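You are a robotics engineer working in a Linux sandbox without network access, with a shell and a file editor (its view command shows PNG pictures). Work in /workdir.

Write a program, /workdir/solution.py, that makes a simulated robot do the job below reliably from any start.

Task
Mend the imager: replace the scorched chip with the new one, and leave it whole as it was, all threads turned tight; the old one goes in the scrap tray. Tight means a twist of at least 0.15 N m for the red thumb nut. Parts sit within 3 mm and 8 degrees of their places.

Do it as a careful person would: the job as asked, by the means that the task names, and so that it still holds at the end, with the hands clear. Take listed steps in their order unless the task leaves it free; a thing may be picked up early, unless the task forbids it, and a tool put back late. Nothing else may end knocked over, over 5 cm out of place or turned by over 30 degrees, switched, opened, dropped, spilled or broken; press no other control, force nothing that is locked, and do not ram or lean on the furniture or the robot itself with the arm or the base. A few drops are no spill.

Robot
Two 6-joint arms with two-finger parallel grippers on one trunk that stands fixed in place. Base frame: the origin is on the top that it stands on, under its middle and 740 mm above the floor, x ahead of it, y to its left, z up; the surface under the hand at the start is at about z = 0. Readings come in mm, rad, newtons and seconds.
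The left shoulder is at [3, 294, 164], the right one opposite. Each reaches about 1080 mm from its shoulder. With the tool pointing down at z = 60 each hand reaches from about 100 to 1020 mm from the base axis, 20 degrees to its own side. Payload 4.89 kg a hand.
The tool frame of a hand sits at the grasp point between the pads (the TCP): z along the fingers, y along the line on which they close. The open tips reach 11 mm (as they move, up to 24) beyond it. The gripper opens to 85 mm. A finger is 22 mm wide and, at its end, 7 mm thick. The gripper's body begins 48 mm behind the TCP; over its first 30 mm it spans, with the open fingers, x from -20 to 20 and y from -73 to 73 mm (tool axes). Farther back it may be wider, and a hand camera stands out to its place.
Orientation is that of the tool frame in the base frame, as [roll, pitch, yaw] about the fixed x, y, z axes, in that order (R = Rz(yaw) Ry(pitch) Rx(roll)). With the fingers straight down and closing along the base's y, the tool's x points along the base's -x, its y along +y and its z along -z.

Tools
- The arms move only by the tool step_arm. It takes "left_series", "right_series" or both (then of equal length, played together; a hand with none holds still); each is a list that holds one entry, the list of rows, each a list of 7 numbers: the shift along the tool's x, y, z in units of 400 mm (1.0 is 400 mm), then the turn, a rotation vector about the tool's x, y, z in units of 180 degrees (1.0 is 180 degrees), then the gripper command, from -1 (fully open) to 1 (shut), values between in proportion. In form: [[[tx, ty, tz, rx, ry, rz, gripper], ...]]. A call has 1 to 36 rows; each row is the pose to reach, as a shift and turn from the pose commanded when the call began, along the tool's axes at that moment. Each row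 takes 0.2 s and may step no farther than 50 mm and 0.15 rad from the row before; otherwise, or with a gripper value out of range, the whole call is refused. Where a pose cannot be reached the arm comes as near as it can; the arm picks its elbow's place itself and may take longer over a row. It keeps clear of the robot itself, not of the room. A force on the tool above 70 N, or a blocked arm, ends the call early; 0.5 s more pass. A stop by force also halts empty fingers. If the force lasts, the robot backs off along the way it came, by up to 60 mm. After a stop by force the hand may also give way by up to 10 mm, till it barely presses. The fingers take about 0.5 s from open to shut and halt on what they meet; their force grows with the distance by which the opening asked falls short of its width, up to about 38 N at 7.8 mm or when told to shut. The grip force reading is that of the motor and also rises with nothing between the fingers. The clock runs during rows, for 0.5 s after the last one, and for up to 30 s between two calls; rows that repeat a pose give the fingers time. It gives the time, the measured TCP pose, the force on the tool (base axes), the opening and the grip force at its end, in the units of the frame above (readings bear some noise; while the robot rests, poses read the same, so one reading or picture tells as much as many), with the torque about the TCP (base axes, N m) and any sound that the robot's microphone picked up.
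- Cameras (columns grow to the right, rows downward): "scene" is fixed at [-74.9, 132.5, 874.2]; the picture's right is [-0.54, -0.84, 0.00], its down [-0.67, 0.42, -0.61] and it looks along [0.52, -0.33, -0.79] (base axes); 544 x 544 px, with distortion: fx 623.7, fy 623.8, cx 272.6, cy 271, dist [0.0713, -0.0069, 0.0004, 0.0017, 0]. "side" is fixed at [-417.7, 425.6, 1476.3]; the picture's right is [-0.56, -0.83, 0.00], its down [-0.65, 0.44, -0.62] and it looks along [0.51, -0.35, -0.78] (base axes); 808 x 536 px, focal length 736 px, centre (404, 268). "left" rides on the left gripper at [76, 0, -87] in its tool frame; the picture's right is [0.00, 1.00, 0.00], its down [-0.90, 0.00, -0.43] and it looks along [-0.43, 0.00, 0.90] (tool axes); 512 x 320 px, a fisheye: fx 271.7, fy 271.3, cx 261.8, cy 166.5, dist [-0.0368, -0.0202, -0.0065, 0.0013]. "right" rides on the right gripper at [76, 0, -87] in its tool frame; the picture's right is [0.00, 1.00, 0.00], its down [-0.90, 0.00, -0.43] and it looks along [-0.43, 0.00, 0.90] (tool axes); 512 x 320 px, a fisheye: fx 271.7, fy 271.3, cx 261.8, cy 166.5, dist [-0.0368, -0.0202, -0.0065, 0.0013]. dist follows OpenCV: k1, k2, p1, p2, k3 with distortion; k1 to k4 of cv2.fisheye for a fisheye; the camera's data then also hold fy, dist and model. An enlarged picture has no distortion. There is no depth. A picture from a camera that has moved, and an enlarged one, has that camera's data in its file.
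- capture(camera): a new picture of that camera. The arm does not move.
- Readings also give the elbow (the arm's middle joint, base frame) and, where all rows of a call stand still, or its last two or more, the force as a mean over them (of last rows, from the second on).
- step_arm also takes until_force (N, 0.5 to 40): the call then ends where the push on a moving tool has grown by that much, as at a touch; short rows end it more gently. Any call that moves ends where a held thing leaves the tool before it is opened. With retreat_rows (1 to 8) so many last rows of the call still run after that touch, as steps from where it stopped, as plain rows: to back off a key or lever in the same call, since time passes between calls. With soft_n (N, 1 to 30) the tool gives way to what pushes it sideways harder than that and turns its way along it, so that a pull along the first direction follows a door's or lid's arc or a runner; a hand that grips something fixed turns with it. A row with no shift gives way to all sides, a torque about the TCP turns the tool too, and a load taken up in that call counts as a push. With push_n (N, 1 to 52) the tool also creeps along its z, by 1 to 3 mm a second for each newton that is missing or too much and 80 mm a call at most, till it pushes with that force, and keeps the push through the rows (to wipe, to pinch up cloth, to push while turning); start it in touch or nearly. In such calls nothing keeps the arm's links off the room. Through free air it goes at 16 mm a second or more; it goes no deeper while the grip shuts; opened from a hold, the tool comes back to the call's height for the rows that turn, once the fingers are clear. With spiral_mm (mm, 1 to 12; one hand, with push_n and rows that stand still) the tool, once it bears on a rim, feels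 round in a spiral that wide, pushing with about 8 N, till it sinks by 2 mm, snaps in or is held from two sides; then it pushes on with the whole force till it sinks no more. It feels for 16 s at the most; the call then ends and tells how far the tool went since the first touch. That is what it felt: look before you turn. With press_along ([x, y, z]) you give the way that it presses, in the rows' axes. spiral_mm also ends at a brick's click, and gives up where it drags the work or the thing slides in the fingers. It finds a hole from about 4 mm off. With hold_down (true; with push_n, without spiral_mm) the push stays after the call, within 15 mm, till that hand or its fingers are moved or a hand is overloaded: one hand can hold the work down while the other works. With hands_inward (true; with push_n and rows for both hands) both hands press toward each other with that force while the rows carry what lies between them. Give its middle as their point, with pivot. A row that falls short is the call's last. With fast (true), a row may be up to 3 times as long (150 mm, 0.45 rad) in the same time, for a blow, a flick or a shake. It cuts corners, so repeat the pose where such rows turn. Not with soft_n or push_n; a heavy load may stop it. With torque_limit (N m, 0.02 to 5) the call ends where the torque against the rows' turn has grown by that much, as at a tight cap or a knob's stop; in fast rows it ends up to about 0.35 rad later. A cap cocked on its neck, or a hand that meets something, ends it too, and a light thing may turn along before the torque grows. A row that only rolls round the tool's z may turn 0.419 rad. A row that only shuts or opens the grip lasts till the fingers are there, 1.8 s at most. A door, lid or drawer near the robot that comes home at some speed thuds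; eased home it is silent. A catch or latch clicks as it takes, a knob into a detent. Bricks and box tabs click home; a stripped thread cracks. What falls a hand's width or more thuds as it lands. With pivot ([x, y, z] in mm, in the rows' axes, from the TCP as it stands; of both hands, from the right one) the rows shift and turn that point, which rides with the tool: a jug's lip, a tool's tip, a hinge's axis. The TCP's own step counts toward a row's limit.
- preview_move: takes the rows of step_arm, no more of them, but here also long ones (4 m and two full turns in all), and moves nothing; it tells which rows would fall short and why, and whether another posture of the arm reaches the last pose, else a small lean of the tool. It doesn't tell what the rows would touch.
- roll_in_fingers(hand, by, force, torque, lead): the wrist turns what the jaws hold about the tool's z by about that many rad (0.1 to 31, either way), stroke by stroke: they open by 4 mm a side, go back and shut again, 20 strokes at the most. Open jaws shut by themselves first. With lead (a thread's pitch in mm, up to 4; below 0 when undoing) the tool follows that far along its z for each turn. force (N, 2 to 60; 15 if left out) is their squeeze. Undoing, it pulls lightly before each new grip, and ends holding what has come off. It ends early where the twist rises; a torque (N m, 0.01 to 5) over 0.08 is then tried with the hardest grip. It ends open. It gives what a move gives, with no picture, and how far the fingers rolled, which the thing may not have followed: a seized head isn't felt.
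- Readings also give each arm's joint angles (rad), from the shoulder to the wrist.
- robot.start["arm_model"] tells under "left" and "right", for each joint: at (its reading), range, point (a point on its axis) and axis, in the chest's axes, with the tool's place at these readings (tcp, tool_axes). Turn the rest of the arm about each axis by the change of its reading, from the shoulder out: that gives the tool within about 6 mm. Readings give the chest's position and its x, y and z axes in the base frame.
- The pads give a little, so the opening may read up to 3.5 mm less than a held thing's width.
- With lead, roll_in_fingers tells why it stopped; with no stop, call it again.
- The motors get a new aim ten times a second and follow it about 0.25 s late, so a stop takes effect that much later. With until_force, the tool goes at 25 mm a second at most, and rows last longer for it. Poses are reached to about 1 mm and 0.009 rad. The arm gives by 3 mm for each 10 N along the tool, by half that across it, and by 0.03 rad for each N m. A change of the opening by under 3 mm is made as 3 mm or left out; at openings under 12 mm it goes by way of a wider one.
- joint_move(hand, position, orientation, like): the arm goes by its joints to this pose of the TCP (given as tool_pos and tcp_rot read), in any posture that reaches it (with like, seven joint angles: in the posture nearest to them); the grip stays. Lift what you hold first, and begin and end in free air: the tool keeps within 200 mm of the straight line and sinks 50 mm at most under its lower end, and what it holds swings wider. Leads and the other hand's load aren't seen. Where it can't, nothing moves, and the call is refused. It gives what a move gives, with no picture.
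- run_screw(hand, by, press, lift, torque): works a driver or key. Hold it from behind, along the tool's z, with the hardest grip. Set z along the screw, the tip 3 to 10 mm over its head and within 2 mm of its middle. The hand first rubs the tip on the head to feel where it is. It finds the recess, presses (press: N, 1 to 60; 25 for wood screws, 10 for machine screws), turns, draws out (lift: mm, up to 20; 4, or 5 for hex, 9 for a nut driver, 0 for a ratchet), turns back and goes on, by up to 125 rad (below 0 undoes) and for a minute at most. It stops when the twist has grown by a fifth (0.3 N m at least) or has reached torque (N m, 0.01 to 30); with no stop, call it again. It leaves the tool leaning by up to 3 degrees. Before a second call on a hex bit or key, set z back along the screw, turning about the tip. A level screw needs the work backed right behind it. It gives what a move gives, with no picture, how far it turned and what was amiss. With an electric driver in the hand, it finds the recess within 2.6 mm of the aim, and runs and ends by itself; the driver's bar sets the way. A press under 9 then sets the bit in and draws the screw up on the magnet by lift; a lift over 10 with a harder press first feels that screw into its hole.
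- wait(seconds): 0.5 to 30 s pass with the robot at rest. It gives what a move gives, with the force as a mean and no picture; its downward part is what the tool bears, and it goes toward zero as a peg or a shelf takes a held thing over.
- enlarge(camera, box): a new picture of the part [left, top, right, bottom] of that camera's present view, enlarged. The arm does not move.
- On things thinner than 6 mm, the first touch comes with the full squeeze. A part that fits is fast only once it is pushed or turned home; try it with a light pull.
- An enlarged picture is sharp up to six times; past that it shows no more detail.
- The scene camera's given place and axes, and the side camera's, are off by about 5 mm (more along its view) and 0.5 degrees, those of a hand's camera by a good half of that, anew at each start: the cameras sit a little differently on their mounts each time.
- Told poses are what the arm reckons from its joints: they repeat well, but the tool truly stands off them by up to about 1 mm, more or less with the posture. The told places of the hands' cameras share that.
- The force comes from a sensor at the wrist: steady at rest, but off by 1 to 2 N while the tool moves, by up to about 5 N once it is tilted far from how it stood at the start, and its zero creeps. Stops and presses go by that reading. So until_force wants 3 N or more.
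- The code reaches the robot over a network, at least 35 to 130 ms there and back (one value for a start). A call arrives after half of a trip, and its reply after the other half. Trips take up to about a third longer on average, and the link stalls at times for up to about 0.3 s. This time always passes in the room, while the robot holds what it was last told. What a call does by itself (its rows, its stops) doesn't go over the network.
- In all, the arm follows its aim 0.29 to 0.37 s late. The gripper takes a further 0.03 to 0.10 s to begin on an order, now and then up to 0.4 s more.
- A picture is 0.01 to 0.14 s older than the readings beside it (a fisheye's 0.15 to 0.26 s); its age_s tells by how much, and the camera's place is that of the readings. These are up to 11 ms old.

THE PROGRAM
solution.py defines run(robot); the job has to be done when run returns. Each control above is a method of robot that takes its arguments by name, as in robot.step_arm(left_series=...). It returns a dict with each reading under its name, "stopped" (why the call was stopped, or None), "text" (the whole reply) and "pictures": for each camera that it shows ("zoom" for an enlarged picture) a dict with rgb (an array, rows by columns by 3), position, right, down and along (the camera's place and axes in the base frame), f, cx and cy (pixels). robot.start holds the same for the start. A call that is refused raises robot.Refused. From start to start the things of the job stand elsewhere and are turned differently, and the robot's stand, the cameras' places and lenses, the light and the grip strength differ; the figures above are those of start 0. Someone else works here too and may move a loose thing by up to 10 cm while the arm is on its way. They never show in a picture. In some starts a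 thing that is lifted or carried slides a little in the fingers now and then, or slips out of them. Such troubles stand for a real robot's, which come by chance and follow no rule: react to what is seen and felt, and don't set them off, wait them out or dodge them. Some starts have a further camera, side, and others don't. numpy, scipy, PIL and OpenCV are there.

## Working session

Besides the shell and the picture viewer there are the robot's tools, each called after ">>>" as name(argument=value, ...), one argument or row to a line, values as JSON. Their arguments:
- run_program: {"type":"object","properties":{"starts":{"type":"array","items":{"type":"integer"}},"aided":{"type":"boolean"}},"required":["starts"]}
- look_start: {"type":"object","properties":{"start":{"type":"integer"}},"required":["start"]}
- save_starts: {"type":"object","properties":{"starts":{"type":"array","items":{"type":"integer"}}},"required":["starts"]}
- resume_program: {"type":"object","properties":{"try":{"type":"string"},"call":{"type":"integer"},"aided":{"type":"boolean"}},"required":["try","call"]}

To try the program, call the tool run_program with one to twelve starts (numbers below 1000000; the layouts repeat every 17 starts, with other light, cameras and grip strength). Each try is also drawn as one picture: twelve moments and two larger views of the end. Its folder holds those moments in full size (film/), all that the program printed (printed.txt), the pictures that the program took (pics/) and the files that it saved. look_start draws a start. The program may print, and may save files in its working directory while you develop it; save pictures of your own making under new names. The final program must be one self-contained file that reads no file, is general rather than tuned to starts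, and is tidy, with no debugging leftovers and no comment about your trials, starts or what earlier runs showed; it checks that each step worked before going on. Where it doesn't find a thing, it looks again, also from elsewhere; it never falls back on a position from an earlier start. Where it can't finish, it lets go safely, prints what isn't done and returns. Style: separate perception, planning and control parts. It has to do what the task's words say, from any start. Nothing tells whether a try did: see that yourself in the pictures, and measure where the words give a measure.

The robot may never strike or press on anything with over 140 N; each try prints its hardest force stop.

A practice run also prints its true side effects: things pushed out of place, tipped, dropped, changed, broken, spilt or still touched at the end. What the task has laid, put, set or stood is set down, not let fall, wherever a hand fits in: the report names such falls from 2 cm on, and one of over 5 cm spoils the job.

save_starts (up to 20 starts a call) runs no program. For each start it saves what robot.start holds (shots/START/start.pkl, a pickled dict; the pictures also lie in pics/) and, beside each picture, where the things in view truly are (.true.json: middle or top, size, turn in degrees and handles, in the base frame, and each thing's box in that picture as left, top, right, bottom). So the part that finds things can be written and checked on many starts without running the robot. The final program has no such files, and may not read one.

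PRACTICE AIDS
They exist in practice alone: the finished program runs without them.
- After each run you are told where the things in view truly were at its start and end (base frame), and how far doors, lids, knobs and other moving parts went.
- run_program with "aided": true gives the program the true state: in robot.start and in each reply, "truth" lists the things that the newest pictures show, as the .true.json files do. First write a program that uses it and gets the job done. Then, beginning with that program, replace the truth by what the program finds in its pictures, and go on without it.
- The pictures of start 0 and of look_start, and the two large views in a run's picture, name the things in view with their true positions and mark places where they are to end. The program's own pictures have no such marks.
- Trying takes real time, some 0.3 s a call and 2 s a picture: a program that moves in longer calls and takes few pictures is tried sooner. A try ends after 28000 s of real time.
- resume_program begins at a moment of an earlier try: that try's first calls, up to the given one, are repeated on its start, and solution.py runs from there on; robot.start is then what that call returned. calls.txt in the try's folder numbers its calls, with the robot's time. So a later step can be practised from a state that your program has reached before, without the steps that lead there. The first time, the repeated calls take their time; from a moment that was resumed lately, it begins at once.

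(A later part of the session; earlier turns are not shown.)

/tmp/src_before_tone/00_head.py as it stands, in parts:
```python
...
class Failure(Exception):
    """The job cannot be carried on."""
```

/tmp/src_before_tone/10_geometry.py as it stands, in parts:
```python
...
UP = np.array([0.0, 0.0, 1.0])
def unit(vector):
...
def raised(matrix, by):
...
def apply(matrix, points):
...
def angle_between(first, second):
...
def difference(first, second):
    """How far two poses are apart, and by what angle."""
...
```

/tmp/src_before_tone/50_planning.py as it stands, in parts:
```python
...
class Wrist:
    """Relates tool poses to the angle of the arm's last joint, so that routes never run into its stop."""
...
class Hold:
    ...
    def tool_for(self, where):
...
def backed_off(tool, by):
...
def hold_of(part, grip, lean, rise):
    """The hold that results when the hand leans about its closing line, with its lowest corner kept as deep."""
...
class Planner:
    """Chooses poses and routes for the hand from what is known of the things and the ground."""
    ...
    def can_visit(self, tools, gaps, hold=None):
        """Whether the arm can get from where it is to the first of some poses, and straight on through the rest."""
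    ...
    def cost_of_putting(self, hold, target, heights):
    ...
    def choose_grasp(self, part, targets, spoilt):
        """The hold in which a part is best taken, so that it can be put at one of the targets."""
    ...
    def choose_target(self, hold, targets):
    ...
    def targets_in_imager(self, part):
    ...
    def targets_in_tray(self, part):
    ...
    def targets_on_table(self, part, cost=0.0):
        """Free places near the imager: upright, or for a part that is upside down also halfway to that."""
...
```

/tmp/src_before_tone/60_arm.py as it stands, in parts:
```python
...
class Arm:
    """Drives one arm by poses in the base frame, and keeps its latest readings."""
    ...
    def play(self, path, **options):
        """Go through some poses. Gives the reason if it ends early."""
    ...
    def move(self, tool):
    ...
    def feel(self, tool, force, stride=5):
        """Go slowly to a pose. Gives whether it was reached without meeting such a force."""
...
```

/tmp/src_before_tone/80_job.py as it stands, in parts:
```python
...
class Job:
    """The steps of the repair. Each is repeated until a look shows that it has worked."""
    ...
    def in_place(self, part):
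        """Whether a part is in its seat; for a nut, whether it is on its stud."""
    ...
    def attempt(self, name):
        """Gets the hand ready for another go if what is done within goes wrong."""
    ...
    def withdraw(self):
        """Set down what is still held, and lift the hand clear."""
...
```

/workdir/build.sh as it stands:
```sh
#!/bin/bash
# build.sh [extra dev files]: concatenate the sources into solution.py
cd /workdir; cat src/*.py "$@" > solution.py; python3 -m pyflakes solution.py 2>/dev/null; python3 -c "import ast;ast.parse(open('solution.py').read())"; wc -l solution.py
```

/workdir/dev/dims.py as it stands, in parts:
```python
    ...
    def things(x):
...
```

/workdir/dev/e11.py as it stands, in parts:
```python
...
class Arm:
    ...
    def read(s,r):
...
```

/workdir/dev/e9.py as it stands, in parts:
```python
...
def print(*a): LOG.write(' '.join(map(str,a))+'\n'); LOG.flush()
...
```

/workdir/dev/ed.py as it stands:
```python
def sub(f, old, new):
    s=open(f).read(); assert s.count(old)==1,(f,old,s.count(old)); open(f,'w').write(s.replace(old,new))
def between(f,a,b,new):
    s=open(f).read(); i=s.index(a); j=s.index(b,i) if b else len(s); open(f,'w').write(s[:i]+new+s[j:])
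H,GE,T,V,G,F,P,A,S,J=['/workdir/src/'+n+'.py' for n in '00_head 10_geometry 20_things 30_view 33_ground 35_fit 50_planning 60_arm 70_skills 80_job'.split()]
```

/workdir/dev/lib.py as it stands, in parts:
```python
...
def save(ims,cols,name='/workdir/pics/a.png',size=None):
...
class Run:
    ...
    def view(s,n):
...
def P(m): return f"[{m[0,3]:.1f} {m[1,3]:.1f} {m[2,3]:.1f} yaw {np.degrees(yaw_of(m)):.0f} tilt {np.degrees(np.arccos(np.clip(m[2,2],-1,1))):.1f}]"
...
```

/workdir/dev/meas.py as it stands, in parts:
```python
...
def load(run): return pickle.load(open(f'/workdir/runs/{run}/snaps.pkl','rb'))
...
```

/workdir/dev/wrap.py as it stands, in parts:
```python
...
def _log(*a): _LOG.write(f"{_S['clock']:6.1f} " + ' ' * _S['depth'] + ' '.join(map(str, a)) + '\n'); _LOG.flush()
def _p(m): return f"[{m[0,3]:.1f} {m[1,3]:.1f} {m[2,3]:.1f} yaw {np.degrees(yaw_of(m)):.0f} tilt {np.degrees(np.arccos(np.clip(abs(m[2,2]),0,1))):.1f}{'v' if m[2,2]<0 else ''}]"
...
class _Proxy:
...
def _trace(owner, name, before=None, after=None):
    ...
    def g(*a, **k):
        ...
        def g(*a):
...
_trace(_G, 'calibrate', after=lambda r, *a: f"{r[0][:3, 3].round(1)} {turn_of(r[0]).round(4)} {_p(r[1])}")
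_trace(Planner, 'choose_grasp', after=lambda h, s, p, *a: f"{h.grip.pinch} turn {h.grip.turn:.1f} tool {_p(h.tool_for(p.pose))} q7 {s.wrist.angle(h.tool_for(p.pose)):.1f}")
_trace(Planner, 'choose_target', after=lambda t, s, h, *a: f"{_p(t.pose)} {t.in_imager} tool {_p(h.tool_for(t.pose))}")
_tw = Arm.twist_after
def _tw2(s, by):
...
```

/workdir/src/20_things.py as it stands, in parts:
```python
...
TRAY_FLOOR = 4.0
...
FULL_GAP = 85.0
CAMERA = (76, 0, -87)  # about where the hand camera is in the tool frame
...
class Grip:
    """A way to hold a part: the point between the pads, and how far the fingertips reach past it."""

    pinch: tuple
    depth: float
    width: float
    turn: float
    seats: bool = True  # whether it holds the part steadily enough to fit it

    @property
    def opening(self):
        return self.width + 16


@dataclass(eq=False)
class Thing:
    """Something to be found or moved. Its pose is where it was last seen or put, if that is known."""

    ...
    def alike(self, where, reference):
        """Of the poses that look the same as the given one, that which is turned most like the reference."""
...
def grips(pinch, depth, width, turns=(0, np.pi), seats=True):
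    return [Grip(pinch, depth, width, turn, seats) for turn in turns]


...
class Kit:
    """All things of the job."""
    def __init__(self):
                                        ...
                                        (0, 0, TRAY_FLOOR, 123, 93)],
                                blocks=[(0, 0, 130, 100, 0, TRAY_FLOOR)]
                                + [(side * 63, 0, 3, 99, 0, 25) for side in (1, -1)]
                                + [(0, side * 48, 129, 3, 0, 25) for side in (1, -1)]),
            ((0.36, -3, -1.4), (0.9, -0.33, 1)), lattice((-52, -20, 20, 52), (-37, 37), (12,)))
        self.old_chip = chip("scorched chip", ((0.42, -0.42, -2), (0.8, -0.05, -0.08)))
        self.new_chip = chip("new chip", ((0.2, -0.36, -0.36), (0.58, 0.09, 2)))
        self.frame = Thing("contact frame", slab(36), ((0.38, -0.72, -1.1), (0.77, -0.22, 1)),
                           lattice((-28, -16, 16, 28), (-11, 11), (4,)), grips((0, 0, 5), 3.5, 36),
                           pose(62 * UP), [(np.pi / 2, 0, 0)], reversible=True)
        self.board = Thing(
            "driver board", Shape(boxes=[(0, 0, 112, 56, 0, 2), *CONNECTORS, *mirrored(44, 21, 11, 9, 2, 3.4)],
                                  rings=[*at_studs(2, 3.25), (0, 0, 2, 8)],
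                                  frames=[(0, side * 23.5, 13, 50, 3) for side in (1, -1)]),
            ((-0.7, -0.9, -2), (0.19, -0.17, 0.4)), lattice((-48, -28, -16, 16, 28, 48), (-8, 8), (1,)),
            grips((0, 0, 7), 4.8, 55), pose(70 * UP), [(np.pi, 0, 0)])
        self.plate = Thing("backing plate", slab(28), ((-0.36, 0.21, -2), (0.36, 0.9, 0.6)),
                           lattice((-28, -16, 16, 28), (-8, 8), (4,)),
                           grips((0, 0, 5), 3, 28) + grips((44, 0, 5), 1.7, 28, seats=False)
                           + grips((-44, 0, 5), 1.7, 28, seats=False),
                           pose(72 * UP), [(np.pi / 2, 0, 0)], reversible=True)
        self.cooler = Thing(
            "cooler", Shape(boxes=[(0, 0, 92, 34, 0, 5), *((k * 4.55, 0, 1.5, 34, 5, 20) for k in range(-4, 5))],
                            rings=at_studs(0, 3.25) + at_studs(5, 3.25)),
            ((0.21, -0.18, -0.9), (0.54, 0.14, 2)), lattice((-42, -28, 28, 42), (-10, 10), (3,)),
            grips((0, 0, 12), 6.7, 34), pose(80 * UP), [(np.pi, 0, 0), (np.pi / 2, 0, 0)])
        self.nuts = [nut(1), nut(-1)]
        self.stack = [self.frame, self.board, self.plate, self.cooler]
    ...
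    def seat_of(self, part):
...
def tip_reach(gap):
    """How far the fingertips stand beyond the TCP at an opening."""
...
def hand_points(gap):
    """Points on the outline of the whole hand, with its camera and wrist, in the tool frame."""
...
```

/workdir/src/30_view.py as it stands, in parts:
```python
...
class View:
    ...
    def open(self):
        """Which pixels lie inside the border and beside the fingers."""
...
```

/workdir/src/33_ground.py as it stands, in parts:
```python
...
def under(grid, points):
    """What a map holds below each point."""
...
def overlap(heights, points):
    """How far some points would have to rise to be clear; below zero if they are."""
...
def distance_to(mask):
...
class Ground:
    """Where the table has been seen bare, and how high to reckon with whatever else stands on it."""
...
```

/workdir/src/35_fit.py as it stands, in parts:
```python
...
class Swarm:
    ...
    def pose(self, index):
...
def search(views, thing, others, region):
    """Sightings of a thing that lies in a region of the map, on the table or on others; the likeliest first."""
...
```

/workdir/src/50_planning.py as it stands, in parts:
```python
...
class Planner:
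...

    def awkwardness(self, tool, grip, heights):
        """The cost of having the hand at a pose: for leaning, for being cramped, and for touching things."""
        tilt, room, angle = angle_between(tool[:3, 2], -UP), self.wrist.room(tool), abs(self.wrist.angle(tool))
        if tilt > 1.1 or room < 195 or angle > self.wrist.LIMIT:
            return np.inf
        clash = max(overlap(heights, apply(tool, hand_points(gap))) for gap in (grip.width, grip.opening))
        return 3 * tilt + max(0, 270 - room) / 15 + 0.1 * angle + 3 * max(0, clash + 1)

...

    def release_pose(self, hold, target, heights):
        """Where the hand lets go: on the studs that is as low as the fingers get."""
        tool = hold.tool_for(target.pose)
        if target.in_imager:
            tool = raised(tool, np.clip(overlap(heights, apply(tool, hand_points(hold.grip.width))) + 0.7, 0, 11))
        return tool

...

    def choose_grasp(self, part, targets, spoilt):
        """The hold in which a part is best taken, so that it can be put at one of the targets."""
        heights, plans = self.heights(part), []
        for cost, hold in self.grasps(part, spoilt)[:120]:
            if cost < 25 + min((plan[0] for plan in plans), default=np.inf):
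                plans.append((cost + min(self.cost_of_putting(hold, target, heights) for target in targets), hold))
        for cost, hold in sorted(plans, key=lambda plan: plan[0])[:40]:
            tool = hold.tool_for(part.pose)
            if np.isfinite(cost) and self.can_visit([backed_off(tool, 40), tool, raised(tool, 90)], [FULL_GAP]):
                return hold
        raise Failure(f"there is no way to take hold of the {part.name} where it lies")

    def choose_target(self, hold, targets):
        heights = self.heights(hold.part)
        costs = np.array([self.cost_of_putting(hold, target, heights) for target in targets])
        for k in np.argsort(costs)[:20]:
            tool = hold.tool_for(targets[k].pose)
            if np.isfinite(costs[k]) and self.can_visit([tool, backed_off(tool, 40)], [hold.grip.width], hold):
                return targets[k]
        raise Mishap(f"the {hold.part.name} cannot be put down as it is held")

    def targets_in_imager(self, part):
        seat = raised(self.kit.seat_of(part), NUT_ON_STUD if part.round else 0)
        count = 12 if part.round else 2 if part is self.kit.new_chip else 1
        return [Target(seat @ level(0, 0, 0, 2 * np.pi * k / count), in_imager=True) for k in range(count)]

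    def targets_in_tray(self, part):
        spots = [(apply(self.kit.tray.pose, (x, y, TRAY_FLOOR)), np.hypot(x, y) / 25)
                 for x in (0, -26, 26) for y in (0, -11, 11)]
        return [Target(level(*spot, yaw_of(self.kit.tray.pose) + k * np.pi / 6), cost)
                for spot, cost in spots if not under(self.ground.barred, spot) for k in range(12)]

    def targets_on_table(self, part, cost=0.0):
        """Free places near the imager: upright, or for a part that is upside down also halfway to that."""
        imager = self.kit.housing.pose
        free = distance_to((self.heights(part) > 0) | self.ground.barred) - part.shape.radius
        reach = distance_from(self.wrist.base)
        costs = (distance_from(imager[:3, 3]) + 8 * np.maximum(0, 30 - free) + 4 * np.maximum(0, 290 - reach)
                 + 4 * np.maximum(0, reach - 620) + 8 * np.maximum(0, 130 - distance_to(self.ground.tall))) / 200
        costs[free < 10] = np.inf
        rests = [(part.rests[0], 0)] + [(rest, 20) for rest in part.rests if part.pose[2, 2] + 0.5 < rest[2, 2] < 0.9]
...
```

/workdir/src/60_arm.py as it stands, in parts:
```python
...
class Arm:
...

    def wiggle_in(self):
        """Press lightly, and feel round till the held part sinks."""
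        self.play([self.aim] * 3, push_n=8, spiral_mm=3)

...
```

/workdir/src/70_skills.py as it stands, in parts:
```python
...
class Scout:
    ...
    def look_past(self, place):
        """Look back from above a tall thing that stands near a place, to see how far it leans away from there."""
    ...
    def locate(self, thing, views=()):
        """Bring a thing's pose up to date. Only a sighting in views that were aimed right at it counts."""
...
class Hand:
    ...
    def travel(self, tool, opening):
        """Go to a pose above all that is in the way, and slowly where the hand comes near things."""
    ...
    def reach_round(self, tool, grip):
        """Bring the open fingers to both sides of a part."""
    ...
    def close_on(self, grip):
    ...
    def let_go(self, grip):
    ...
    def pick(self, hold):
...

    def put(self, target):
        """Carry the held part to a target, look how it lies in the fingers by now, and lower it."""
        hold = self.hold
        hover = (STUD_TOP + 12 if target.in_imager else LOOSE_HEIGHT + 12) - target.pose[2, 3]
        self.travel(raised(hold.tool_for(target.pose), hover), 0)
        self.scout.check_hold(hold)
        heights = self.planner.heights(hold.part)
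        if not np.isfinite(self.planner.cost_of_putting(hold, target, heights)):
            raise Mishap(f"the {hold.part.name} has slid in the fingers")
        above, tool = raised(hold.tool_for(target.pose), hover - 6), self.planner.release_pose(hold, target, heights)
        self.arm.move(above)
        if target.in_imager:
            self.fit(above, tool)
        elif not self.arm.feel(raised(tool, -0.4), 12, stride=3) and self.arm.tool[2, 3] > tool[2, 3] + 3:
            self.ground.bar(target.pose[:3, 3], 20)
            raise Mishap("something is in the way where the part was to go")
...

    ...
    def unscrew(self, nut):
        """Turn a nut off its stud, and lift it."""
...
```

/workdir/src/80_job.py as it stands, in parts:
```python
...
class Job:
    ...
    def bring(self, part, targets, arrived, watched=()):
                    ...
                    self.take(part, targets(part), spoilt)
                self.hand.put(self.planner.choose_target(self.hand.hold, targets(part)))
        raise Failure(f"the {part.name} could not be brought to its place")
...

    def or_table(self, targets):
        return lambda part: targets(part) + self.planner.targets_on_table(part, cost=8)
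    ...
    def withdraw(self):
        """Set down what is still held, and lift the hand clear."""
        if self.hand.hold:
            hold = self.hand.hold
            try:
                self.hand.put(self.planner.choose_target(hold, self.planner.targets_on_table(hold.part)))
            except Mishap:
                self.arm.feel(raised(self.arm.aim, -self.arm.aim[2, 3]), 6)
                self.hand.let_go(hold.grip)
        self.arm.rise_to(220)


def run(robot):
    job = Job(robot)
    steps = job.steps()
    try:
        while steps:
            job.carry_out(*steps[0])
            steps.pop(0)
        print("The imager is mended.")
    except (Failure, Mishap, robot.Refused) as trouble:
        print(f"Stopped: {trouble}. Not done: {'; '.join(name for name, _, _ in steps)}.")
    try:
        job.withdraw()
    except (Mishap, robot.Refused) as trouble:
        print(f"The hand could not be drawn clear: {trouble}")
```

```bash
cd /workdir; cp -r src /tmp/src_before_drag; cat > dev/tmp.py <<'E'
exec(open('/workdir/dev/ed.py').read())
sub(T,'''    seats: bool = True  # whether it holds the part steadily enough to fit it

    @property
    def opening(self):
        return self.width + 16
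''','''    seats: bool = True  # whether it holds the part steadily enough to fit it
    play: float = 16  # how much wider than the part the fingers open

    @property
    def opening(self):
        return self.width + self.play


SHUT = Grip((0, 0, 0), 0, 0, 0, play=0)
''')
sub(T,"    return [Grip(pinch, depth, width, turn, seats) for turn in turns]\n",'''    return [Grip(pinch, depth, width, turn, seats, play) for play in (16, 7) for turn in turns]


def end_grips(x, z, depth, width):
    return [grip for side in (1, -1) for grip in grips((side * x, 0, z), depth, width, seats=False)]
''')
sub(T,"grips((0, 0, 5), 3.5, 36),\n                           pose(62 * UP),","\n                           grips((0, 0, 5), 3.5, 36) + end_grips(34, 5, 3.5, 36),\n                           pose(62 * UP),")
sub(T,"(4,)), \n","(4,)),\n")
sub(T,'''grips((0, 0, 5), 3, 28) + grips((44, 0, 5), 1.7, 28, seats=False)
                           + grips((-44, 0, 5), 1.7, 28, seats=False),''','''grips((0, 0, 5), 3, 28) + end_grips(44, 5, 1.7, 28),''')
between(P,"    def awkwardness(","    def release_pose",'''    def clash(self, tool, grip, heights):
        """How deep the hand would dip into things, open or shut; below zero if it is clear of them."""
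        return max(overlap(heights, apply(tool, hand_points(gap))) for gap in (grip.width, grip.opening + 3))

    def awkwardness(self, tool, grip, heights):
        """The cost of having the hand at a pose: for leaning, for being cramped, and for touching things."""
        tilt, room, angle = angle_between(tool[:3, 2], -UP), self.wrist.room(tool), abs(self.wrist.angle(tool))
        if tilt > 1.1 or room < 195 or angle > self.wrist.LIMIT or (clash := self.clash(tool, grip, heights)) > 8:
            return np.inf
        return 3 * tilt + max(0, 270 - room) / 15 + 0.1 * angle + 3 * max(0, clash + 1) + 12 / (1 + grip.play)

    def grasps(self, part, spoilt):
        """(cost, hold) pairs for taking a part where it lies, the cheapest first.

        A nut is best not held end on to the camera, which then could not tell how it swings.
        """
        heights, found = self.heights(part), []
        for grip, lean, rise in itertools.product(part.grips, np.arange(-31, 32) / 10, (0, 1.5, 3)):
            hold = hold_of(part, grip, lean, rise)
            tool = hold.tool_for(part.pose)
            cost = self.awkwardness(tool, grip, heights)
            if np.isfinite(cost):
                cost += 2 * abs(lean) * (part.pose[2, 2] > 0.85) + rise + 4 * abs(tool[2, 1]) + 1.5 * (not grip.seats)
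                cost += 3 * (part.round and abs(unit(apply(tool, CAMERA) - part.centre) @ part.pose[:3, 2]) > 0.9)
                cost += 3 * sum(np.all(np.array(difference(tool, tried)) < (4, 0.25)) for tried in spoilt)
                found.append((cost, hold))
        return sorted(found, key=lambda pair: pair[0])

''')
between(P,"    def choose_grasp(","    def choose_target",'''    def choose_grasp(self, part, targets, spoilt):
        """The hold in which a part is best taken, so that it can be put at one of the targets; None if none fits."""
        heights, plans = self.heights(part), []
        for cost, hold in self.grasps(part, spoilt)[:200]:
            if cost < 25 + min((plan[0] for plan in plans), default=np.inf):
                plans.append((cost + min(self.cost_of_putting(hold, target, heights) for target in targets), hold))
        for cost, hold in sorted(plans, key=lambda plan: plan[0])[:40]:
            tool = hold.tool_for(part.pose)
            if np.isfinite(cost) and self.can_visit([backed_off(tool, 40), tool, raised(tool, 90)], [FULL_GAP]):
                return hold
        return None

    def hemmed_in(self, hold, spoilt):
        """Whether a hold would touch other things or lie far on its side, or two have failed there already."""
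        tool = hold.tool_for(hold.part.pose)
        return (self.clash(tool, hold.grip, self.heights(hold.part)) > 0.5 or abs(tool[2, 1]) > 0.35
                or sum(difference(tool, tried)[0] < 20 for tried in spoilt) > 1)

    def way_out(self, part):
        """The shift along the table that gives a part most room; None if it lies high up or has room already."""
        heights, outline = self.heights(part), apply(part.pose, part.shape.lines[:, :3])
        taken = heights > TRAY_FLOOR
        room = np.minimum(distance_to(taken), 30) - distance_to(~taken)
        best, most, sunk = None, under(room, outline).min() + 3, max(0, overlap(heights, outline))
        for angle in np.arange(16) * np.pi / 8:
            for shift in np.arange(4, 90, 4)[:, None] * (np.cos(angle), np.sin(angle), 0):
                if overlap(heights, outline + shift) > sunk + 1:
                    break
                if (gain := under(room, outline + shift).min() - 0.1 * norm(shift)) > most:
                    best, most = shift, gain
        return best if outline[:, 2].min() < 12 else None

    def choose_drag(self, part):
        """The poses between which the shut fingers can drag a part into the open by its top; None if they cannot."""
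        shift = self.way_out(part)
        if shift is None:
            return None
        heights = self.heights(part)
        starts = [self.wrist.tool(part.centre + tip_reach(0) * UP, angle) for angle in np.arange(-2.4, 2.5, 0.3)]
        costs = [sum(self.awkwardness(pose(share * shift) @ start, SHUT, heights) for share in (0, 0.5, 1))
                 for start in starts]
        for k in np.argsort(costs)[:5]:
            start, end = starts[k], pose(shift) @ starts[k]
            if np.isfinite(costs[k]) and self.can_visit([raised(start, 40), start, end, raised(end, 40)], [0]):
                return start, end
        return None

''')
sub(A,"    def wiggle_in(self):",'''    def slide(self, shift):
        """Press down lightly while going sideways."""
        shares = np.linspace(0, 1, 2 + int(norm(shift) / 4))
        self.play([self.aim] * 3 + [pose(share * shift) @ self.aim for share in shares], push_n=7)

    def wiggle_in(self):''')
sub(S,"    def put(self, target):",'''    def drag(self, part, start, end):
        """Set the shut fingers on a part, and pull it along."""
        shift = (end - start)[:3, 3]
        self.travel(raised(start, 35), 0)
        if not self.arm.feel(raised(start, -6), 5):
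            self.arm.slide(shift)
            part.pose = pose(shift) @ part.pose
        self.arm.move(raised(self.arm.aim, 40))

    def put(self, target):''')
between(J,"                self.hand.put(self.planner.choose_target(self.hand.hold, targets(part)))","    def or_table",'''                if self.hand.hold:
                    self.hand.put(self.planner.choose_target(self.hand.hold, targets(part)))
        raise Failure(f"the {part.name} could not be brought to its place")

    def take(self, part, targets, spoilt):
        """Take a part in the hand. One that is hemmed in is only dragged into the open for now."""
        seated = self.in_place(part)
        if seated and part.round:
            self.hand.unscrew(part)
            return
        if seated:
            part.pose = part.alike(self.kit.seat_of(part), part.pose)
        else:
            self.scout.look_past(part.centre)
        hold = self.planner.choose_grasp(part, targets, spoilt)
        if not seated and (not hold or self.planner.hemmed_in(hold, spoilt)) and (way := self.planner.choose_drag(part)):
            self.hand.drag(part, *way)
        elif hold:
            spoilt.append(hold.tool_for(part.pose))
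            self.hand.pick(hold)
        else:
            raise Failure(f"there is no way to take hold of the {part.name} where it lies")

''')
sub('/workdir/dev/wrap.py','''after=lambda h, s, p, *a: f"{h.grip.pinch} turn''','''after=lambda h, s, p, *a: h and f"{h.grip.pinch} play {h.grip.play} clash {s.clash(h.tool_for(p.pose), h.grip, s.heights(p)):.1f} turn''')
sub('/workdir/dev/wrap.py',"_tw = Arm.twist_after","_trace(Planner, 'choose_drag', after=lambda w, s, p: w and f\"{_p(w[0])} {_p(w[1])}\")\n_tw = Arm.twist_after")
E
python3 dev/tmp.py
cat > dev/t_grasp.py <<'E'
import sys,glob,pickle,time
src=sys.argv[1]
for f in sorted(glob.glob(src+'/*.py')): exec(compile(open(f).read(),f,'exec'))
class FA:
    def __init__(s,st): s.wrist=Wrist(st['arm_model']['right'])
for run in sys.argv[2:]:
    st=pickle.load(open(f"/workdir/shots/{int(run.split('start')[1])%17}/start.pkl",'rb')); arm=FA(st); out=[]
    for k in (3,4,5,6,7,8,9,10,11,12,13):
        try: d=pickle.load(open(f'/workdir/runs/{run}/state{k:02d}.pkl','rb'))
        except Exception: continue
        kit=Kit(); g=Ground(arm.wrist.base); g.__dict__.update(d['ground'])
        for t,p in zip(kit.all,d['poses']): t.pose=p
        pl=Planner(arm,kit,g); pl.can_visit=lambda *a:True
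        part=[0,0,0,*kit.stack[::-1],kit.old_chip,kit.new_chip,*kit.stack,*kit.nuts][k]
        tg=pl.targets_on_table(part) if k<7 else (pl.targets_in_tray(part) if k==7 else pl.targets_in_imager(part))+pl.targets_on_table(part,8)
        t0=time.time(); h=pl.choose_grasp(part,tg,[]); dt=time.time()-t0; tool=h.tool_for(part.pose); t=pl.choose_target(h,tg)
        out.append(f"{k}:{h.grip.pinch[0]}/{h.grip.opening-h.grip.width}/z{tool[2,3]:.0f}/t{angle_between(tool[:3,2],-UP):.1f}/{'I' if t.in_imager else 'T'}{dt:.0f}s"+('H' if k>7 and hasattr(pl,'hemmed_in') and pl.hemmed_in(h,[]) else ''))
    print(run,' '.join(out))
E
for s in /tmp/src_before_drag /workdir/src; do python3 dev/t_grasp.py $s 025_start4 025_start6 025_start16 025_start11; done
```

```text
025_start4 3:0/16/z109/t0.0/T1s 4:-44/16/z99/t0.0/T1s 5:0/16/z92/t0.0/T0s 6:0/16/z87/t0.0/T1s 7:0/16/z79/t0.0/T2s 8:0/16/z27/t0.0/I1s 9:0/16/z25/t0.0/I0s 10:0/16/z22/t0.0/I0s 11:0/16/z26/t0.0/I1s 12:0/16/z29/t0.0/I0s 13:0/16/z46/t0.0/I1s
025_start6 3:0/16/z109/t0.0/T0s 4:44/16/z99/t0.0/T1s 5:0/16/z92/t0.0/T0s 6:0/16/z87/t0.0/T0s 7:0/16/z79/t0.0/T2s 8:0/16/z32/t0.2/I1s 9:0/16/z28/t0.0/I1s
025_start16 3:0/16/z109/t0.0/T0s 4:44/16/z99/t0.0/T1s 5:0/16/z92/t0.0/T0s 6:0/16/z87/t0.0/T0s 7:0/16/z79/t0.0/T2s 8:0/16/z27/t0.0/I1s 9:0/16/z25/t0.0/I0s 10:0/16/z22/t0.0/I0s 11:0/16/z26/t0.0/I1s 12:0/16/z29/t0.0/I0s 13:0/16/z46/t0.0/I1s
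025_start11 3:0/16/z109/t0.0/T0s 4:44/16/z99/t0.0/T1s 5:0/16/z92/t0.0/T0s 6:0/16/z87/t0.0/T0s 7:0/16/z79/t0.0/T2s 8:0/16/z27/t0.0/I1s 9:0/16/z25/t0.0/I0s 10:0/16/z22/t0.0/I0s 11:0/16/z26/t0.0/I1s 12:0/16/z29/t0.0/I0s 13:0/16/z46/t0.0/I1s
025_start4 3:0/16/z109/t0.0/T1s 4:-44/16/z99/t0.0/T1s 5:0/16/z92/t0.0/T1s 6:0/16/z87/t0.0/T1s 7:0/16/z79/t0.0/T3s 8:0/16/z27/t0.0/I1s 9:0/16/z25/t0.0/I1s 10:0/16/z22/t0.0/I1s 11:0/16/z26/t0.0/I1s 12:0/16/z29/t0.0/I1s 13:0/16/z46/t0.0/I2s
025_start6 3:0/16/z109/t0.0/T1s 4:44/16/z99/t0.0/T1s 5:0/16/z92/t0.0/T1s 6:0/16/z87/t0.0/T1s 7:0/16/z79/t0.0/T3s 8:0/16/z32/t0.2/I1s 9:0/7/z28/t0.0/I0sH
025_start16 3:0/16/z109/t0.0/T1s 4:44/16/z99/t0.0/T1s 5:0/16/z92/t0.0/T1s 6:0/16/z87/t0.0/T1s 7:0/16/z79/t0.0/T3s 8:0/16/z27/t0.0/I1s 9:0/16/z25/t0.0/I1s 10:0/16/z22/t0.0/I0s 11:0/16/z26/t0.0/I1s 12:0/16/z29/t0.0/I0s 13:0/16/z46/t0.0/I2s
025_start11 3:0/16/z109/t0.0/T1s 4:44/16/z99/t0.0/T1s 5:0/16/z92/t0.0/T1s 6:0/16/z87/t0.0/T1s 7:0/16/z79/t0.0/T3s 8:0/16/z27/t0.0/I1s 9:0/16/z25/t0.0/I1s 10:0/16/z22/t0.0/I0s 11:0/16/z26/t0.0/I1s 12:0/16/z29/t0.0/I1s 13:0/16/z46/t0.0/I2s
```

```bash
cd /workdir; echo "_RESUME=('025_start6', 9, 10)" > /tmp/extra.py; ./build.sh dev/wrap.py /tmp/extra.py
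```

```text
1831 solution.py
```

>>> resume_program(
  try="025_start6",
  call=389,
  aided=true,
)

```text
start 6: the program ran to its end; ended at 716 s after 21 calls; force stops 2, the hardest at 70 N; side effects: none; picture: runs/031_start6/film.png
truly, at the start (base frame, mm): new chip middle [250.0, -391.0, 11.0], turned 85.0 degrees; chip driver board middle [242.0, -112.0, 76.0], turned -45.0 degrees; backing plate middle [242.0, -112.0, 76.0], turned -45.0 degrees; finned chip cooler middle [242.0, -112.0, 90.0], turned -45.0 degrees; red thumb nut middle [216.0, -86.0, 101.0], turned -45.0 degrees; red thumb nut middle [268.0, -138.0, 101.0], turned -45.0 degrees; scorched chip middle [242.0, -112.0, 57.0], turned -45.0 degrees; scrap tray top [449.0, -237.0, 4.0], turned -45.0 degrees; imager leaflet middle [478.0, 73.0, 133.0], turned -52.0 degrees; scrap tray middle [449.0, -237.0, 13.0], turned -45.0 degrees
truly, at the end (base frame, mm): new chip middle [242.0, -112.0, 57.0], turned 135.0 degrees; contact frame middle [242.0, -111.0, 66.0], turned -45.0 degrees; chip driver board middle [352.0, -448.0, 7.0], turned -45.0 degrees; backing plate middle [341.0, -315.0, 4.0], turned -45.0 degrees; finned chip cooler middle [200.0, 60.0, 10.0], turned -45.0 degrees; red thumb nut middle [315.0, -230.0, 16.0], turned -10.0 degrees; red thumb nut middle [122.0, -136.0, 16.0], turned 6.0 degrees; scorched chip middle [451.0, -236.0, 9.0], turned 14.0 degrees; scrap tray top [451.0, -235.0, 4.0], turned -46.0 degrees; chip carrier middle [227.0, -350.0, 6.0], turned -47.0 degrees; imager leaflet middle [478.0, 73.0, 133.0], turned -52.0 degrees; scrap tray middle [451.0, -235.0, 13.0], turned -46.0 degrees
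The imager is mended.
```

```bash
cd /workdir; cut -c1-200 runs/031_start6/log.txt
```

```text
   0.0 == 9 fit the contact frame call 0
 685.6 examine -> contact frame w0 [373.8 -280.1 -0.0 yaw -44 tilt 0.0] m 0.97 err [-0.2 -0.1 -0. ] T yaw -44.0 tilt 180 
 685.6 look_past -> w0 wall 217 
 685.6 choose_grasp -> (0, 0, 5) play 7 clash 7.1 turn 3.1 tool [373.8 -280.1 27.9 yaw 136 tilt 0.0v] q7 0.8 
 685.6 choose_drag -> None 
 693.5   # 7 STOP stopped in row 1 (right hand): the force on the tool passed its limit  [373.9, -280.1, 28.8] gap 36.0 F [0.2, 0.7, 1.3] 
 693.5  find_in_hand -> w1 m 0.95 d [0.2 0.2 1.2] [ 0.001 -0.006  0.   ]  
 696.9 choose_target -> [242.1 -112.0 62.0 yaw -45 tilt 0.0] True tool [242.2 -112.4 91.1 yaw 135 tilt 0.4v] 
 700.6  find_in_hand -> w2 m 0.92 d [ 0. -0. -0.] [-0.     0.003 -0.001] err [ 0.2 -0.2 -0.6] T yaw -45.0 tilt 180 
 704.5   # 14 STOP stopped in row 8 (right hand): the force on the tool changed by as muc [242.4, -111.9, 112.5] gap 36.0 F [0.8, 0.7, 0.0] 
 709.9   # 15 STOP stopped in row 3 (right hand): it sank and bears again, or is held fro [242.3, -111.7, 91.0] gap 36.0 F [0.1, 0.6, 0.3] 
 709.9  fit -> [ 0.1  0.7 -0.1] 0.011 F [0.01, 0.06, 4.09] 
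 714.4 examine -> contact frame w3 [242.2 -112.2 61.4 yaw -45 tilt 0.4] m 0.92 err [ 0.2 -1.2 -0.6] T yaw -45.0 tilt 180 
 716.1 END 2.548941809
```

```bash
cd /workdir; ls runs/031_start6 runs/031_start6/pics | head -30; grep -n "limit" runs/031_start6/calls.txt | cut -c1-300 | grep -v torque_limit | head; sed -n '393,398p' runs/031_start6/calls.txt | cut -c1-260; grep -n -B8 -A6 "passed its limit" runs/025_start6/log.txt | cut -c1-190
```

```text
runs/031_start6:
calls.txt
film
film.png
log.txt
pics
printed.txt
solution.py
state09.pkl
views.pkl
w000.png
w001.png
w002.png
w003.png

runs/031_start6/pics:
438_zoom.json
438_zoom.png
441_zoom.json
441_zoom.png
446_zoom.json
446_zoom.png
450_zoom.json
450_zoom.png
459_zoom.json
459_zoom.png
393 686.4 s preview_move
394 689.7 s step_arm
395 692.7 s step_arm
396 693.5 s step_arm
397 693.6 s enlarge
398 696.9 s step_arm
73- 501.5  preview no right hand would fall short: row 6, 7, 8, 9, 10, 11, 12, 13, 14, 15, 16, 17, 18 (row 6: the arm would meet the robot's body; short by 7.0 mm and 0.122 rad; no clear pos
74- 501.5  preview no right hand would fall short: row 7, 8, 9, 10, 11, 12, 13, 14, 15, 16 (row 7: the arm would meet the robot's body; short by 11.0 mm and 0.105 rad; another posture of the
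75- 501.5  preview no right hand would fall short: row 6, 7, 8, 9, 10, 11, 12, 13, 14, 15, 16, 17, 18 (row 6: the arm would meet the robot's body; short by 6.0 mm and 0.122 rad; no clear pos
76- 501.5  preview no right hand would fall short: row 8, 9, 10, 11, 12, 13 (row 8: the arm would meet the robot's body; short by 3.0 mm and 0.0 rad; another posture of the arm reaches the l
77- 501.5  preview no right hand would fall short: row 7, 8, 9, 10, 11, 12, 13, 14, 15, 16 (row 7: the arm would meet the robot's body; short by 10.0 mm and 0.105 rad; another posture of the
78- 501.5  preview no right hand would fall short: row 6, 7, 8, 9, 10, 11, 12, 13, 14, 15, 16, 17, 18 (row 6: the arm would meet the robot's body; short by 6.0 mm and 0.122 rad; no clear pos
79- 501.5  preview no right hand would fall short: row 8, 9, 10, 11, 12, 13 (row 8: the arm would meet the robot's body; short by 5.0 mm and 0.0 rad; another posture of the arm reaches the l
80- 501.5 choose_grasp -> (0, 0, 5) turn 3.1 tool [370.2 -276.0 34.9 yaw 152 tilt 49.2v] q7 -0.2 
81: 514.8   # 294 STOP stopped in row 1 (right hand): the force on the tool passed its limit  [371.6, -276.2, 38.2] gap 53.6 F [0.0, -1.6, 3.6] 
82- 516.3   close_on !! the fingers did not close on the part
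83- 516.3  pick !! the fingers did not close on the part
84- 524.5  search -> contact frame w[45, 46] [373.8 -280.0 0.0 yaw 136 tilt 0.7] 0.95 
85- 524.5 examine -> contact frame w46 [373.7 -280.1 0.0 yaw 136 tilt 0.0] m 0.95 err [-0.3 -0.1  0. ] T yaw -44.0 tilt 180 
86- 527.4 examine -> contact frame w47 [373.7 -280.0 -0.0 yaw 136 tilt 0.0] m 0.95 err [-0.3  0.  -0. ] T yaw -44.0 tilt 180 
87- 527.4 == 7 put the scorched chip in the scrap tray call 304
```

```bash
cd /workdir; cat > dev/tmp.py <<'E'
exec(open('/workdir/dev/lib.py').read())
R=Run('031_start6'); save([R.view(0).rgb,R.view(1).rgb],2)
st=pickle.load(open('/workdir/shots/6/start.pkl','rb'))
class FA: wrist=Wrist(st['arm_model']['right'])
d=pickle.load(open('/workdir/runs/025_start6/state09.pkl','rb')); kit=Kit(); g=Ground(FA.wrist.base); g.__dict__.update(d['ground'])
for t,p in zip(kit.all,d['poses']): t.pose=p
pl=Planner(FA,kit,g); pl.can_visit=lambda *a:True
print(pl.way_out(kit.frame), pl.choose_drag(kit.frame), [ (t.name,P(t.pose)) for t in (kit.frame,kit.tray,kit.plate)])
E
python3 dev/tmp.py
```

```text
None None [('contact frame', '[373.7 -280.0 -0.0 yaw -44 tilt 0.0]'), ('scrap tray', '[449.5 -236.8 -0.0 yaw 135 tilt 0.0]'), ('backing plate', '[340.7 -315.3 0.0 yaw -45 tilt 0.0]')]
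```

View /workdir/pics/a.png

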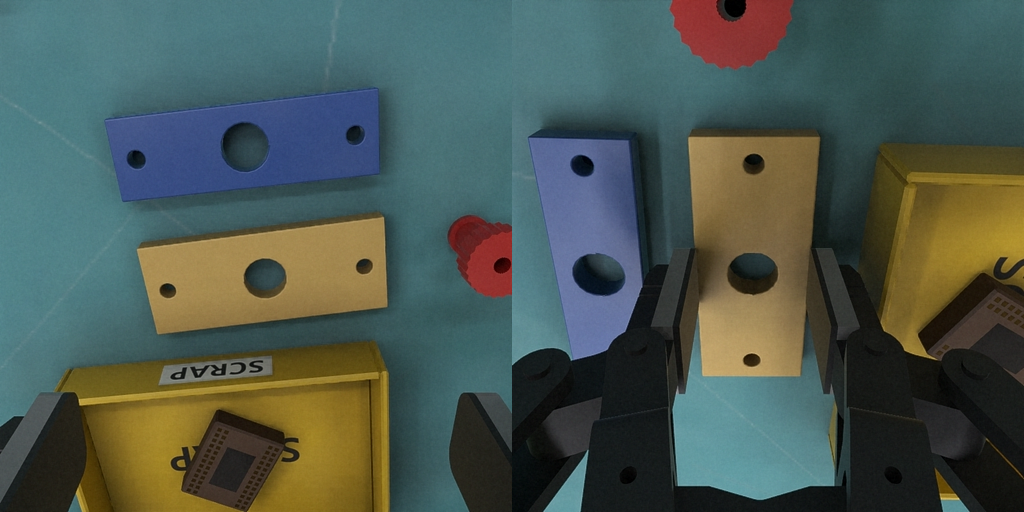

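```bash
cd /workdir; grep "== 9\|== 8" runs/025_start7/log.txt; cat > /tmp/extra.py <<'E'
def _run(robot):
    job = Job(robot); a = job.arm; kit = job.kit
    d = _pk.load(open('/workdir/runs/025_start7/state08.pkl', 'rb'))
    for t, p in zip(kit.all, d['poses']): t.pose = p
    job.ground.__dict__.update(d['ground']); job.scout.mount = d['mount']; a.opening = a.gap
    part = kit.frame; job.scout.locate(part)
    for play, rise in ((7, 3), (7, 0), (16, 3), (7, 1.5)):
        grip = min([g for g in part.grips if g.play == play and g.seats], key=lambda g: abs(a.wrist.angle(hold_of(part, g, 0, 0).tool_for(part.pose))))
        hold = hold_of(part, grip, 0, rise); _log('try', play, rise)
        job.hand.reach_round(hold.tool_for(part.pose), grip); job.hand.close_on(grip); _log(a.force, a.tool[2, 3]); job.hand.let_go(grip)
    for part in (kit.frame, kit.board, kit.cooler, kit.new_chip, kit.plate):
        job.scout.locate(part); before = part.centre
        hs = job.planner.heights(part); room = distance_to(hs > 0); ol = apply(part.pose, part.shape.outline)
        shift = max([30 * np.array([np.cos(k), np.sin(k), 0]) for k in np.arange(0, 6.2, 0.4)], key=lambda s: under(room, ol + s).min())
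        job.planner.way_out = lambda p: shift
        way = job.planner.choose_drag(part)
        if way: job.hand.drag(part, *way)
        job.scout.locate(part); _log('DRAG', part.name, shift.round(), (part.centre - before).round(1))
    job.withdraw()
E
./build.sh dev/wrap.py /tmp/extra.py
```

```text
 513.6 == 8 fit the new chip call 280
 603.9 == 9 fit the contact frame call 345
1849 solution.py
```

>>> resume_program(
  try="025_start7",
  call=280,
  aided=true,
)

```text
start 7: the program ran to its end; ended at 531 s after 11 calls; force stops 0; side effects: none; picture: runs/032_start7/film.png
truly, at the start (base frame, mm): new chip middle [254.0, -403.0, 5.0], turned 146.0 degrees; chip driver board middle [242.0, -182.0, 76.0], turned -45.0 degrees; backing plate middle [242.0, -182.0, 76.0], turned -45.0 degrees; finned chip cooler middle [242.0, -182.0, 90.0], turned -45.0 degrees; red thumb nut middle [216.0, -156.0, 101.0], turned -45.0 degrees; red thumb nut middle [268.0, -209.0, 101.0], turned -45.0 degrees; scorched chip middle [242.0, -182.0, 57.0], turned -45.0 degrees; scrap tray top [387.0, -264.0, 4.0], turned -32.0 degrees; imager leaflet middle [377.0, 33.0, 133.0], turned -46.0 degrees; chip carrier middle [346.0, -382.0, 6.0], turned -45.0 degrees; scrap tray middle [387.0, -264.0, 13.0], turned -32.0 degrees
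truly, at the end (base frame, mm): new chip middle [254.0, -403.0, 5.0], turned 146.0 degrees; contact frame middle [371.0, -610.0, 4.0], turned -45.0 degrees; chip driver board middle [456.0, -452.0, 7.0], turned -45.0 degrees; backing plate middle [340.0, -500.0, 4.0], turned -45.0 degrees; finned chip cooler middle [508.0, -346.0, 10.0], turned -45.0 degrees; red thumb nut middle [98.0, -148.0, 16.0], turned 33.0 degrees; red thumb nut middle [164.0, -70.0, 16.0], turned 59.0 degrees; scorched chip middle [387.0, -264.0, 9.0], turned -2.0 degrees; scrap tray top [387.0, -264.0, 4.0], turned -32.0 degrees; chip carrier middle [346.0, -382.0, 6.0], turned -45.0 degrees; scrap tray middle [387.0, -264.0, 13.0], turned -32.0 degrees; imager leaflet middle [377.0, 33.0, 133.0], turned -46.0 degrees
 File "solution.py", line 1828, in run
    try: _run(_Proxy(robot))
         ~~~~^^^^^^^^^^^^^^^
  File "solution.py", line 1840, in _run
    job.hand.reach_round(hold.tool_for(part.pose), grip); job.hand.close_on(grip); _log(a.force, a.tool[2, 3]); job.hand.let_go(grip)
                                                          ~~~~~~~~~~~~~~~~~^^^^^^
  File "solution.py", line 1778, in g
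    try: r = f(*a, **k)
             ~^^^^^^^^^
  File "solution.py", line 1436, in close_on
    raise Mishap("the fingers did not close on the part")
<run_path>.Mishap: the fingers did not close on the part
```

```bash
cd /workdir; d=$(ls -d runs/*_start7 | tail -1); grep -v "look_past\|search" $d/log.txt | cut -c1-170
```

```text
 522.3 examine -> contact frame w1 [426.0 -591.5 -0.0 yaw -45 tilt 0.0] m 0.95 err [ 0.   0.5 -0. ] T yaw -45.0 tilt 0 
 522.3 try 7 3
 531.1  close_on !! the fingers did not close on the part
 531.1 Traceback (most recent call last):
  File "solution.py", line 1828, in run
    try: _run(_Proxy(robot))
         ~~~~^^^^^^^^^^^^^^^
  File "solution.py", line 1840, in _run
    job.hand.reach_round(hold.tool_for(part.pose), grip); job.hand.close_on(grip); _log(a.force, a.tool[2, 3]); job.hand.let_go(grip)
                                                          ~~~~~~~~~~~~~~~~~^^^^^^
  File "solution.py", line 1778, in g
    try: r = f(*a, **k)
             ~^^^^^^^^^
  File "solution.py", line 1436, in close_on
    raise Mishap("the fingers did not close on the part")
<run_path>.Mishap: the fingers did not close on the part

 531.1 END 1.150370789
```

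```bash
cd /workdir; python3 - <<'E'
s=open('/tmp/extra.py').read()
s=s.replace("((7, 3), (7, 0), (16, 3), (7, 1.5)):\n","((7, 3), (7, 3), (7, 0), (16, 3), (7, 1.5)):\n      with job.attempt('x'):\n        job.scout.locate(part)\n")
s=s.replace("kit.new_chip, kit.plate):\n","kit.new_chip, kit.plate):\n      with job.attempt('x'):\n")
open('/tmp/extra.py','w').write(s)
E
./build.sh dev/wrap.py /tmp/extra.py
```

```text
1852 solution.py
```

>>> resume_program(
  try="025_start7",
  call=280,
  aided=true,
)

```text
start 7: the program ran to its end; ended at 715 s after 135 calls; force stops 0; side effects: none; picture: runs/033_start7/film.png
truly, at the start (base frame, mm): new chip middle [254.0, -403.0, 5.0], turned 146.0 degrees; chip driver board middle [242.0, -182.0, 76.0], turned -45.0 degrees; backing plate middle [242.0, -182.0, 76.0], turned -45.0 degrees; finned chip cooler middle [242.0, -182.0, 90.0], turned -45.0 degrees; red thumb nut middle [216.0, -156.0, 101.0], turned -45.0 degrees; red thumb nut middle [268.0, -209.0, 101.0], turned -45.0 degrees; scorched chip middle [242.0, -182.0, 57.0], turned -45.0 degrees; scrap tray top [387.0, -264.0, 4.0], turned -32.0 degrees; imager leaflet middle [377.0, 33.0, 133.0], turned -46.0 degrees; chip carrier middle [346.0, -382.0, 6.0], turned -45.0 degrees; scrap tray middle [387.0, -264.0, 13.0], turned -32.0 degrees
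truly, at the end (base frame, mm): new chip middle [254.0, -403.0, 5.0], turned 146.0 degrees; contact frame middle [362.0, -638.0, 4.0], turned -44.0 degrees; chip driver board middle [470.0, -477.0, 7.0], turned -45.0 degrees; backing plate middle [363.0, -518.0, 4.0], turned -45.0 degrees; finned chip cooler middle [530.0, -364.0, 10.0], turned -45.0 degrees; red thumb nut middle [98.0, -148.0, 16.0], turned 33.0 degrees; red thumb nut middle [164.0, -70.0, 16.0], turned 59.0 degrees; scorched chip middle [387.0, -264.0, 9.0], turned -2.0 degrees; scrap tray top [387.0, -264.0, 4.0], turned -32.0 degrees; chip carrier middle [346.0, -382.0, 6.0], turned -45.0 degrees; scrap tray middle [387.0, -264.0, 13.0], turned -32.0 degrees; imager leaflet middle [377.0, 33.0, 133.0], turned -46.0 degrees
x: the fingers did not close on the part; trying again
```

```bash
cd /workdir; d=$(ls -d runs/*_start7 | tail -1); grep -v "look_past\|search\|examine" $d/log.txt | cut -c1-170
```

```text
 528.4 try 7 3
 539.8  close_on !! the fingers did not close on the part
 548.8 try 7 3
 558.2 [-0.38, 0.16, -0.03] 28.3
 566.9 try 7 0
 575.5 [-0.42, 0.22, 0.06] 24.6
 584.9 try 16 3
 593.7 [-0.74, 0.2, 0.02] 28.1
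 602.5 try 7 1.5
 611.1 [-0.21, 0.34, -0.12] 26.3
 619.9 choose_drag -> [370.3 -610.7 28.7 yaw 127 tilt 0.0v] [361.1 -639.2 28.7 yaw 127 tilt 0.0v] 
 627.9 # 74 STOP stopped in row 9 (right hand): the force on the tool changed by as muc [370.0, -611.0, 31.7] gap 0.0 F [-0.8, -0.3, -0.1] 
 631.0 # 75 STOP  [361.7, -638.9, 31.7] gap 0.0 F [0.2, 3.0, 6.3] 
 638.5 DRAG contact frame [ -9. -29.   0.] [ -8.8 -27.6   0. ]
 641.9 choose_drag -> [455.4 -452.1 31.2 yaw 156 tilt 0.0v] [469.5 -478.6 31.2 yaw 156 tilt 0.0v] 
 649.2 # 88 STOP stopped in row 11 (right hand): the force on the tool changed by as mu [455.5, -452.1, 26.2] gap 0.0 F [-0.3, 0.1, 0.1] 
 652.3 # 89 STOP  [470.0, -478.2, 25.9] gap 0.0 F [-1.6, 2.9, 8.0] 
 660.6 DRAG driver board [ 14. -27.   0.] [ 14.8 -24.9   0. ]
 669.2 choose_drag -> [508.2 -346.3 34.7 yaw 172 tilt 0.0v] [531.5 -365.3 34.7 yaw 172 tilt 0.0v] 
 673.5 # 105 STOP stopped in row 8 (right hand): the force on the tool changed by as muc [508.4, -346.2, 43.8] gap 0.0 F [0.1, 0.2, 0.2] 
 676.6 # 106 STOP  [530.8, -364.1, 43.6] gap 0.0 F [-3.9, 3.3, 8.3] 
 684.1 DRAG cooler [ 23. -19.   0.] [ 22.  -17.5   0. ]
 689.7 choose_drag -> None 
 691.3 DRAG new chip [-27. -13.   0.] [-0.2  0.1 -0.1]
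 693.7 choose_drag -> [339.9 -500.6 28.7 yaw 137 tilt 0.0v] [363.1 -519.5 28.7 yaw 137 tilt 0.0v] 
 701.9 # 126 STOP stopped in row 9 (right hand): the force on the tool changed by as muc [339.9, -500.9, 31.8] gap 0.0 F [0.2, -0.3, 0.6] 
 705.0 # 127 STOP  [362.7, -518.6, 31.7] gap 0.0 F [-3.2, 3.1, 6.7] 
 712.5 DRAG backing plate [ 23. -19.   0.] [ 22.5 -17.4  -0. ]
 714.7 END 10.23493496
```

```bash
cd /workdir; for f in runs/017_*/log.txt runs/018_*/log.txt runs/021_*/log.txt runs/025_*/log.txt; do python3 - $f <<'E'
import sys,re
L=open(sys.argv[1]).read().split('\n')
for i,l in enumerate(L):
    if 'left the tool' in l or ('STOP' in l and 'held' in l and 'sank' not in l):
        t=[x for x in L[:i] if 'choose_target' in x][-1]; g=[x for x in L[:i] if 'examine' in x][-1]
        e=next((x for x in L[i:] if 'examine' in x),'')
        f=lambda x:re.search(r'\[.*?\]',x)[0] if '[' in x else ''
        print(sys.argv[1][5:-8], re.search(r'-> ([a-z ]+) w',g)[1], 'from',f(g)[:18],'to',f(t)[:18],'at',re.search(r'\[.*?\]',l)[0],'lands',f(e))
E
done; grep -h "STOP" runs/025_start6/log.txt | cut -c18-100 | sed 's/[0-9]\+//g' | sort | uniq -c
```

```text
017_start10 cooler from [170.9 -111.3 79.7 to [302.0 -160.0 0.0  at [171.0, -112.0, 135.2] lands [170.8 -112.0 79.4 yaw -45 tilt 0.3]
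017_start10 cooler from [12.0 -136.5 -0.0  to [170.8 -111.9 80.0 at [101.3, -113.9, 126.2] lands [50.8 -118.5 0.0 yaw -48 tilt 0.0]
021_start13 driver board from [242.2 -182.5 70.1 to [546.0 -200.0 0.0  at [546.8, -200.4, 47.0] lands [541.5 -199.0 0.0 yaw -45 tilt 0.0]
021_start13 contact frame from [242.5 -182.5 61.6 to [434.0 -464.0 0.0  at [355.9, -272.0, 104.7] lands [336.6 -250.5 4.9 yaw 139 tilt 6.2]
025_start4 backing plate from [516.2 -302.2 0.0  to [342.1 -99.1 72.0  at [474.5, -226.6, 87.0] lands [505.1 -270.4 -0.0 yaw 84 tilt 0.0]
025_start6 contact frame from [242.4 -111.8 61.9 to [454.0 -396.0 0.0  at [376.6, -219.3, 101.4] lands [338.1 -197.5 4.2 yaw -76 tilt 5.0]
025_start6 contact frame from [337.9 -197.3 4.4  to [454.0 -396.0 0.0  at [416.2, -302.2, 71.4] lands [383.9 -259.5 12.4 yaw 135 tilt 44.5]
025_start7 backing plate from [339.9 -500.4 0.0  to [241.7 -182.4 72.0 at [321.9, -283.8, 118.1] lands [317.3 -349.9 6.5 yaw 16 tilt 10.7]
      1 OP  [., -., .] gap . F [., -., .] 
      1 OP stopped in row  (right hand): it sank and bears again, or is held fro [., -
      1 OP stopped in row  (right hand): the force on the tool changed by as mu [., -
     10 OP stopped in row  (right hand): the force on the tool changed by as muc [., -
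      1 OP stopped in row  (right hand): the force on the tool passed its limit  [., -
      2 P stopped in row  (right hand): the held thing left the tool; the comma [., -
```

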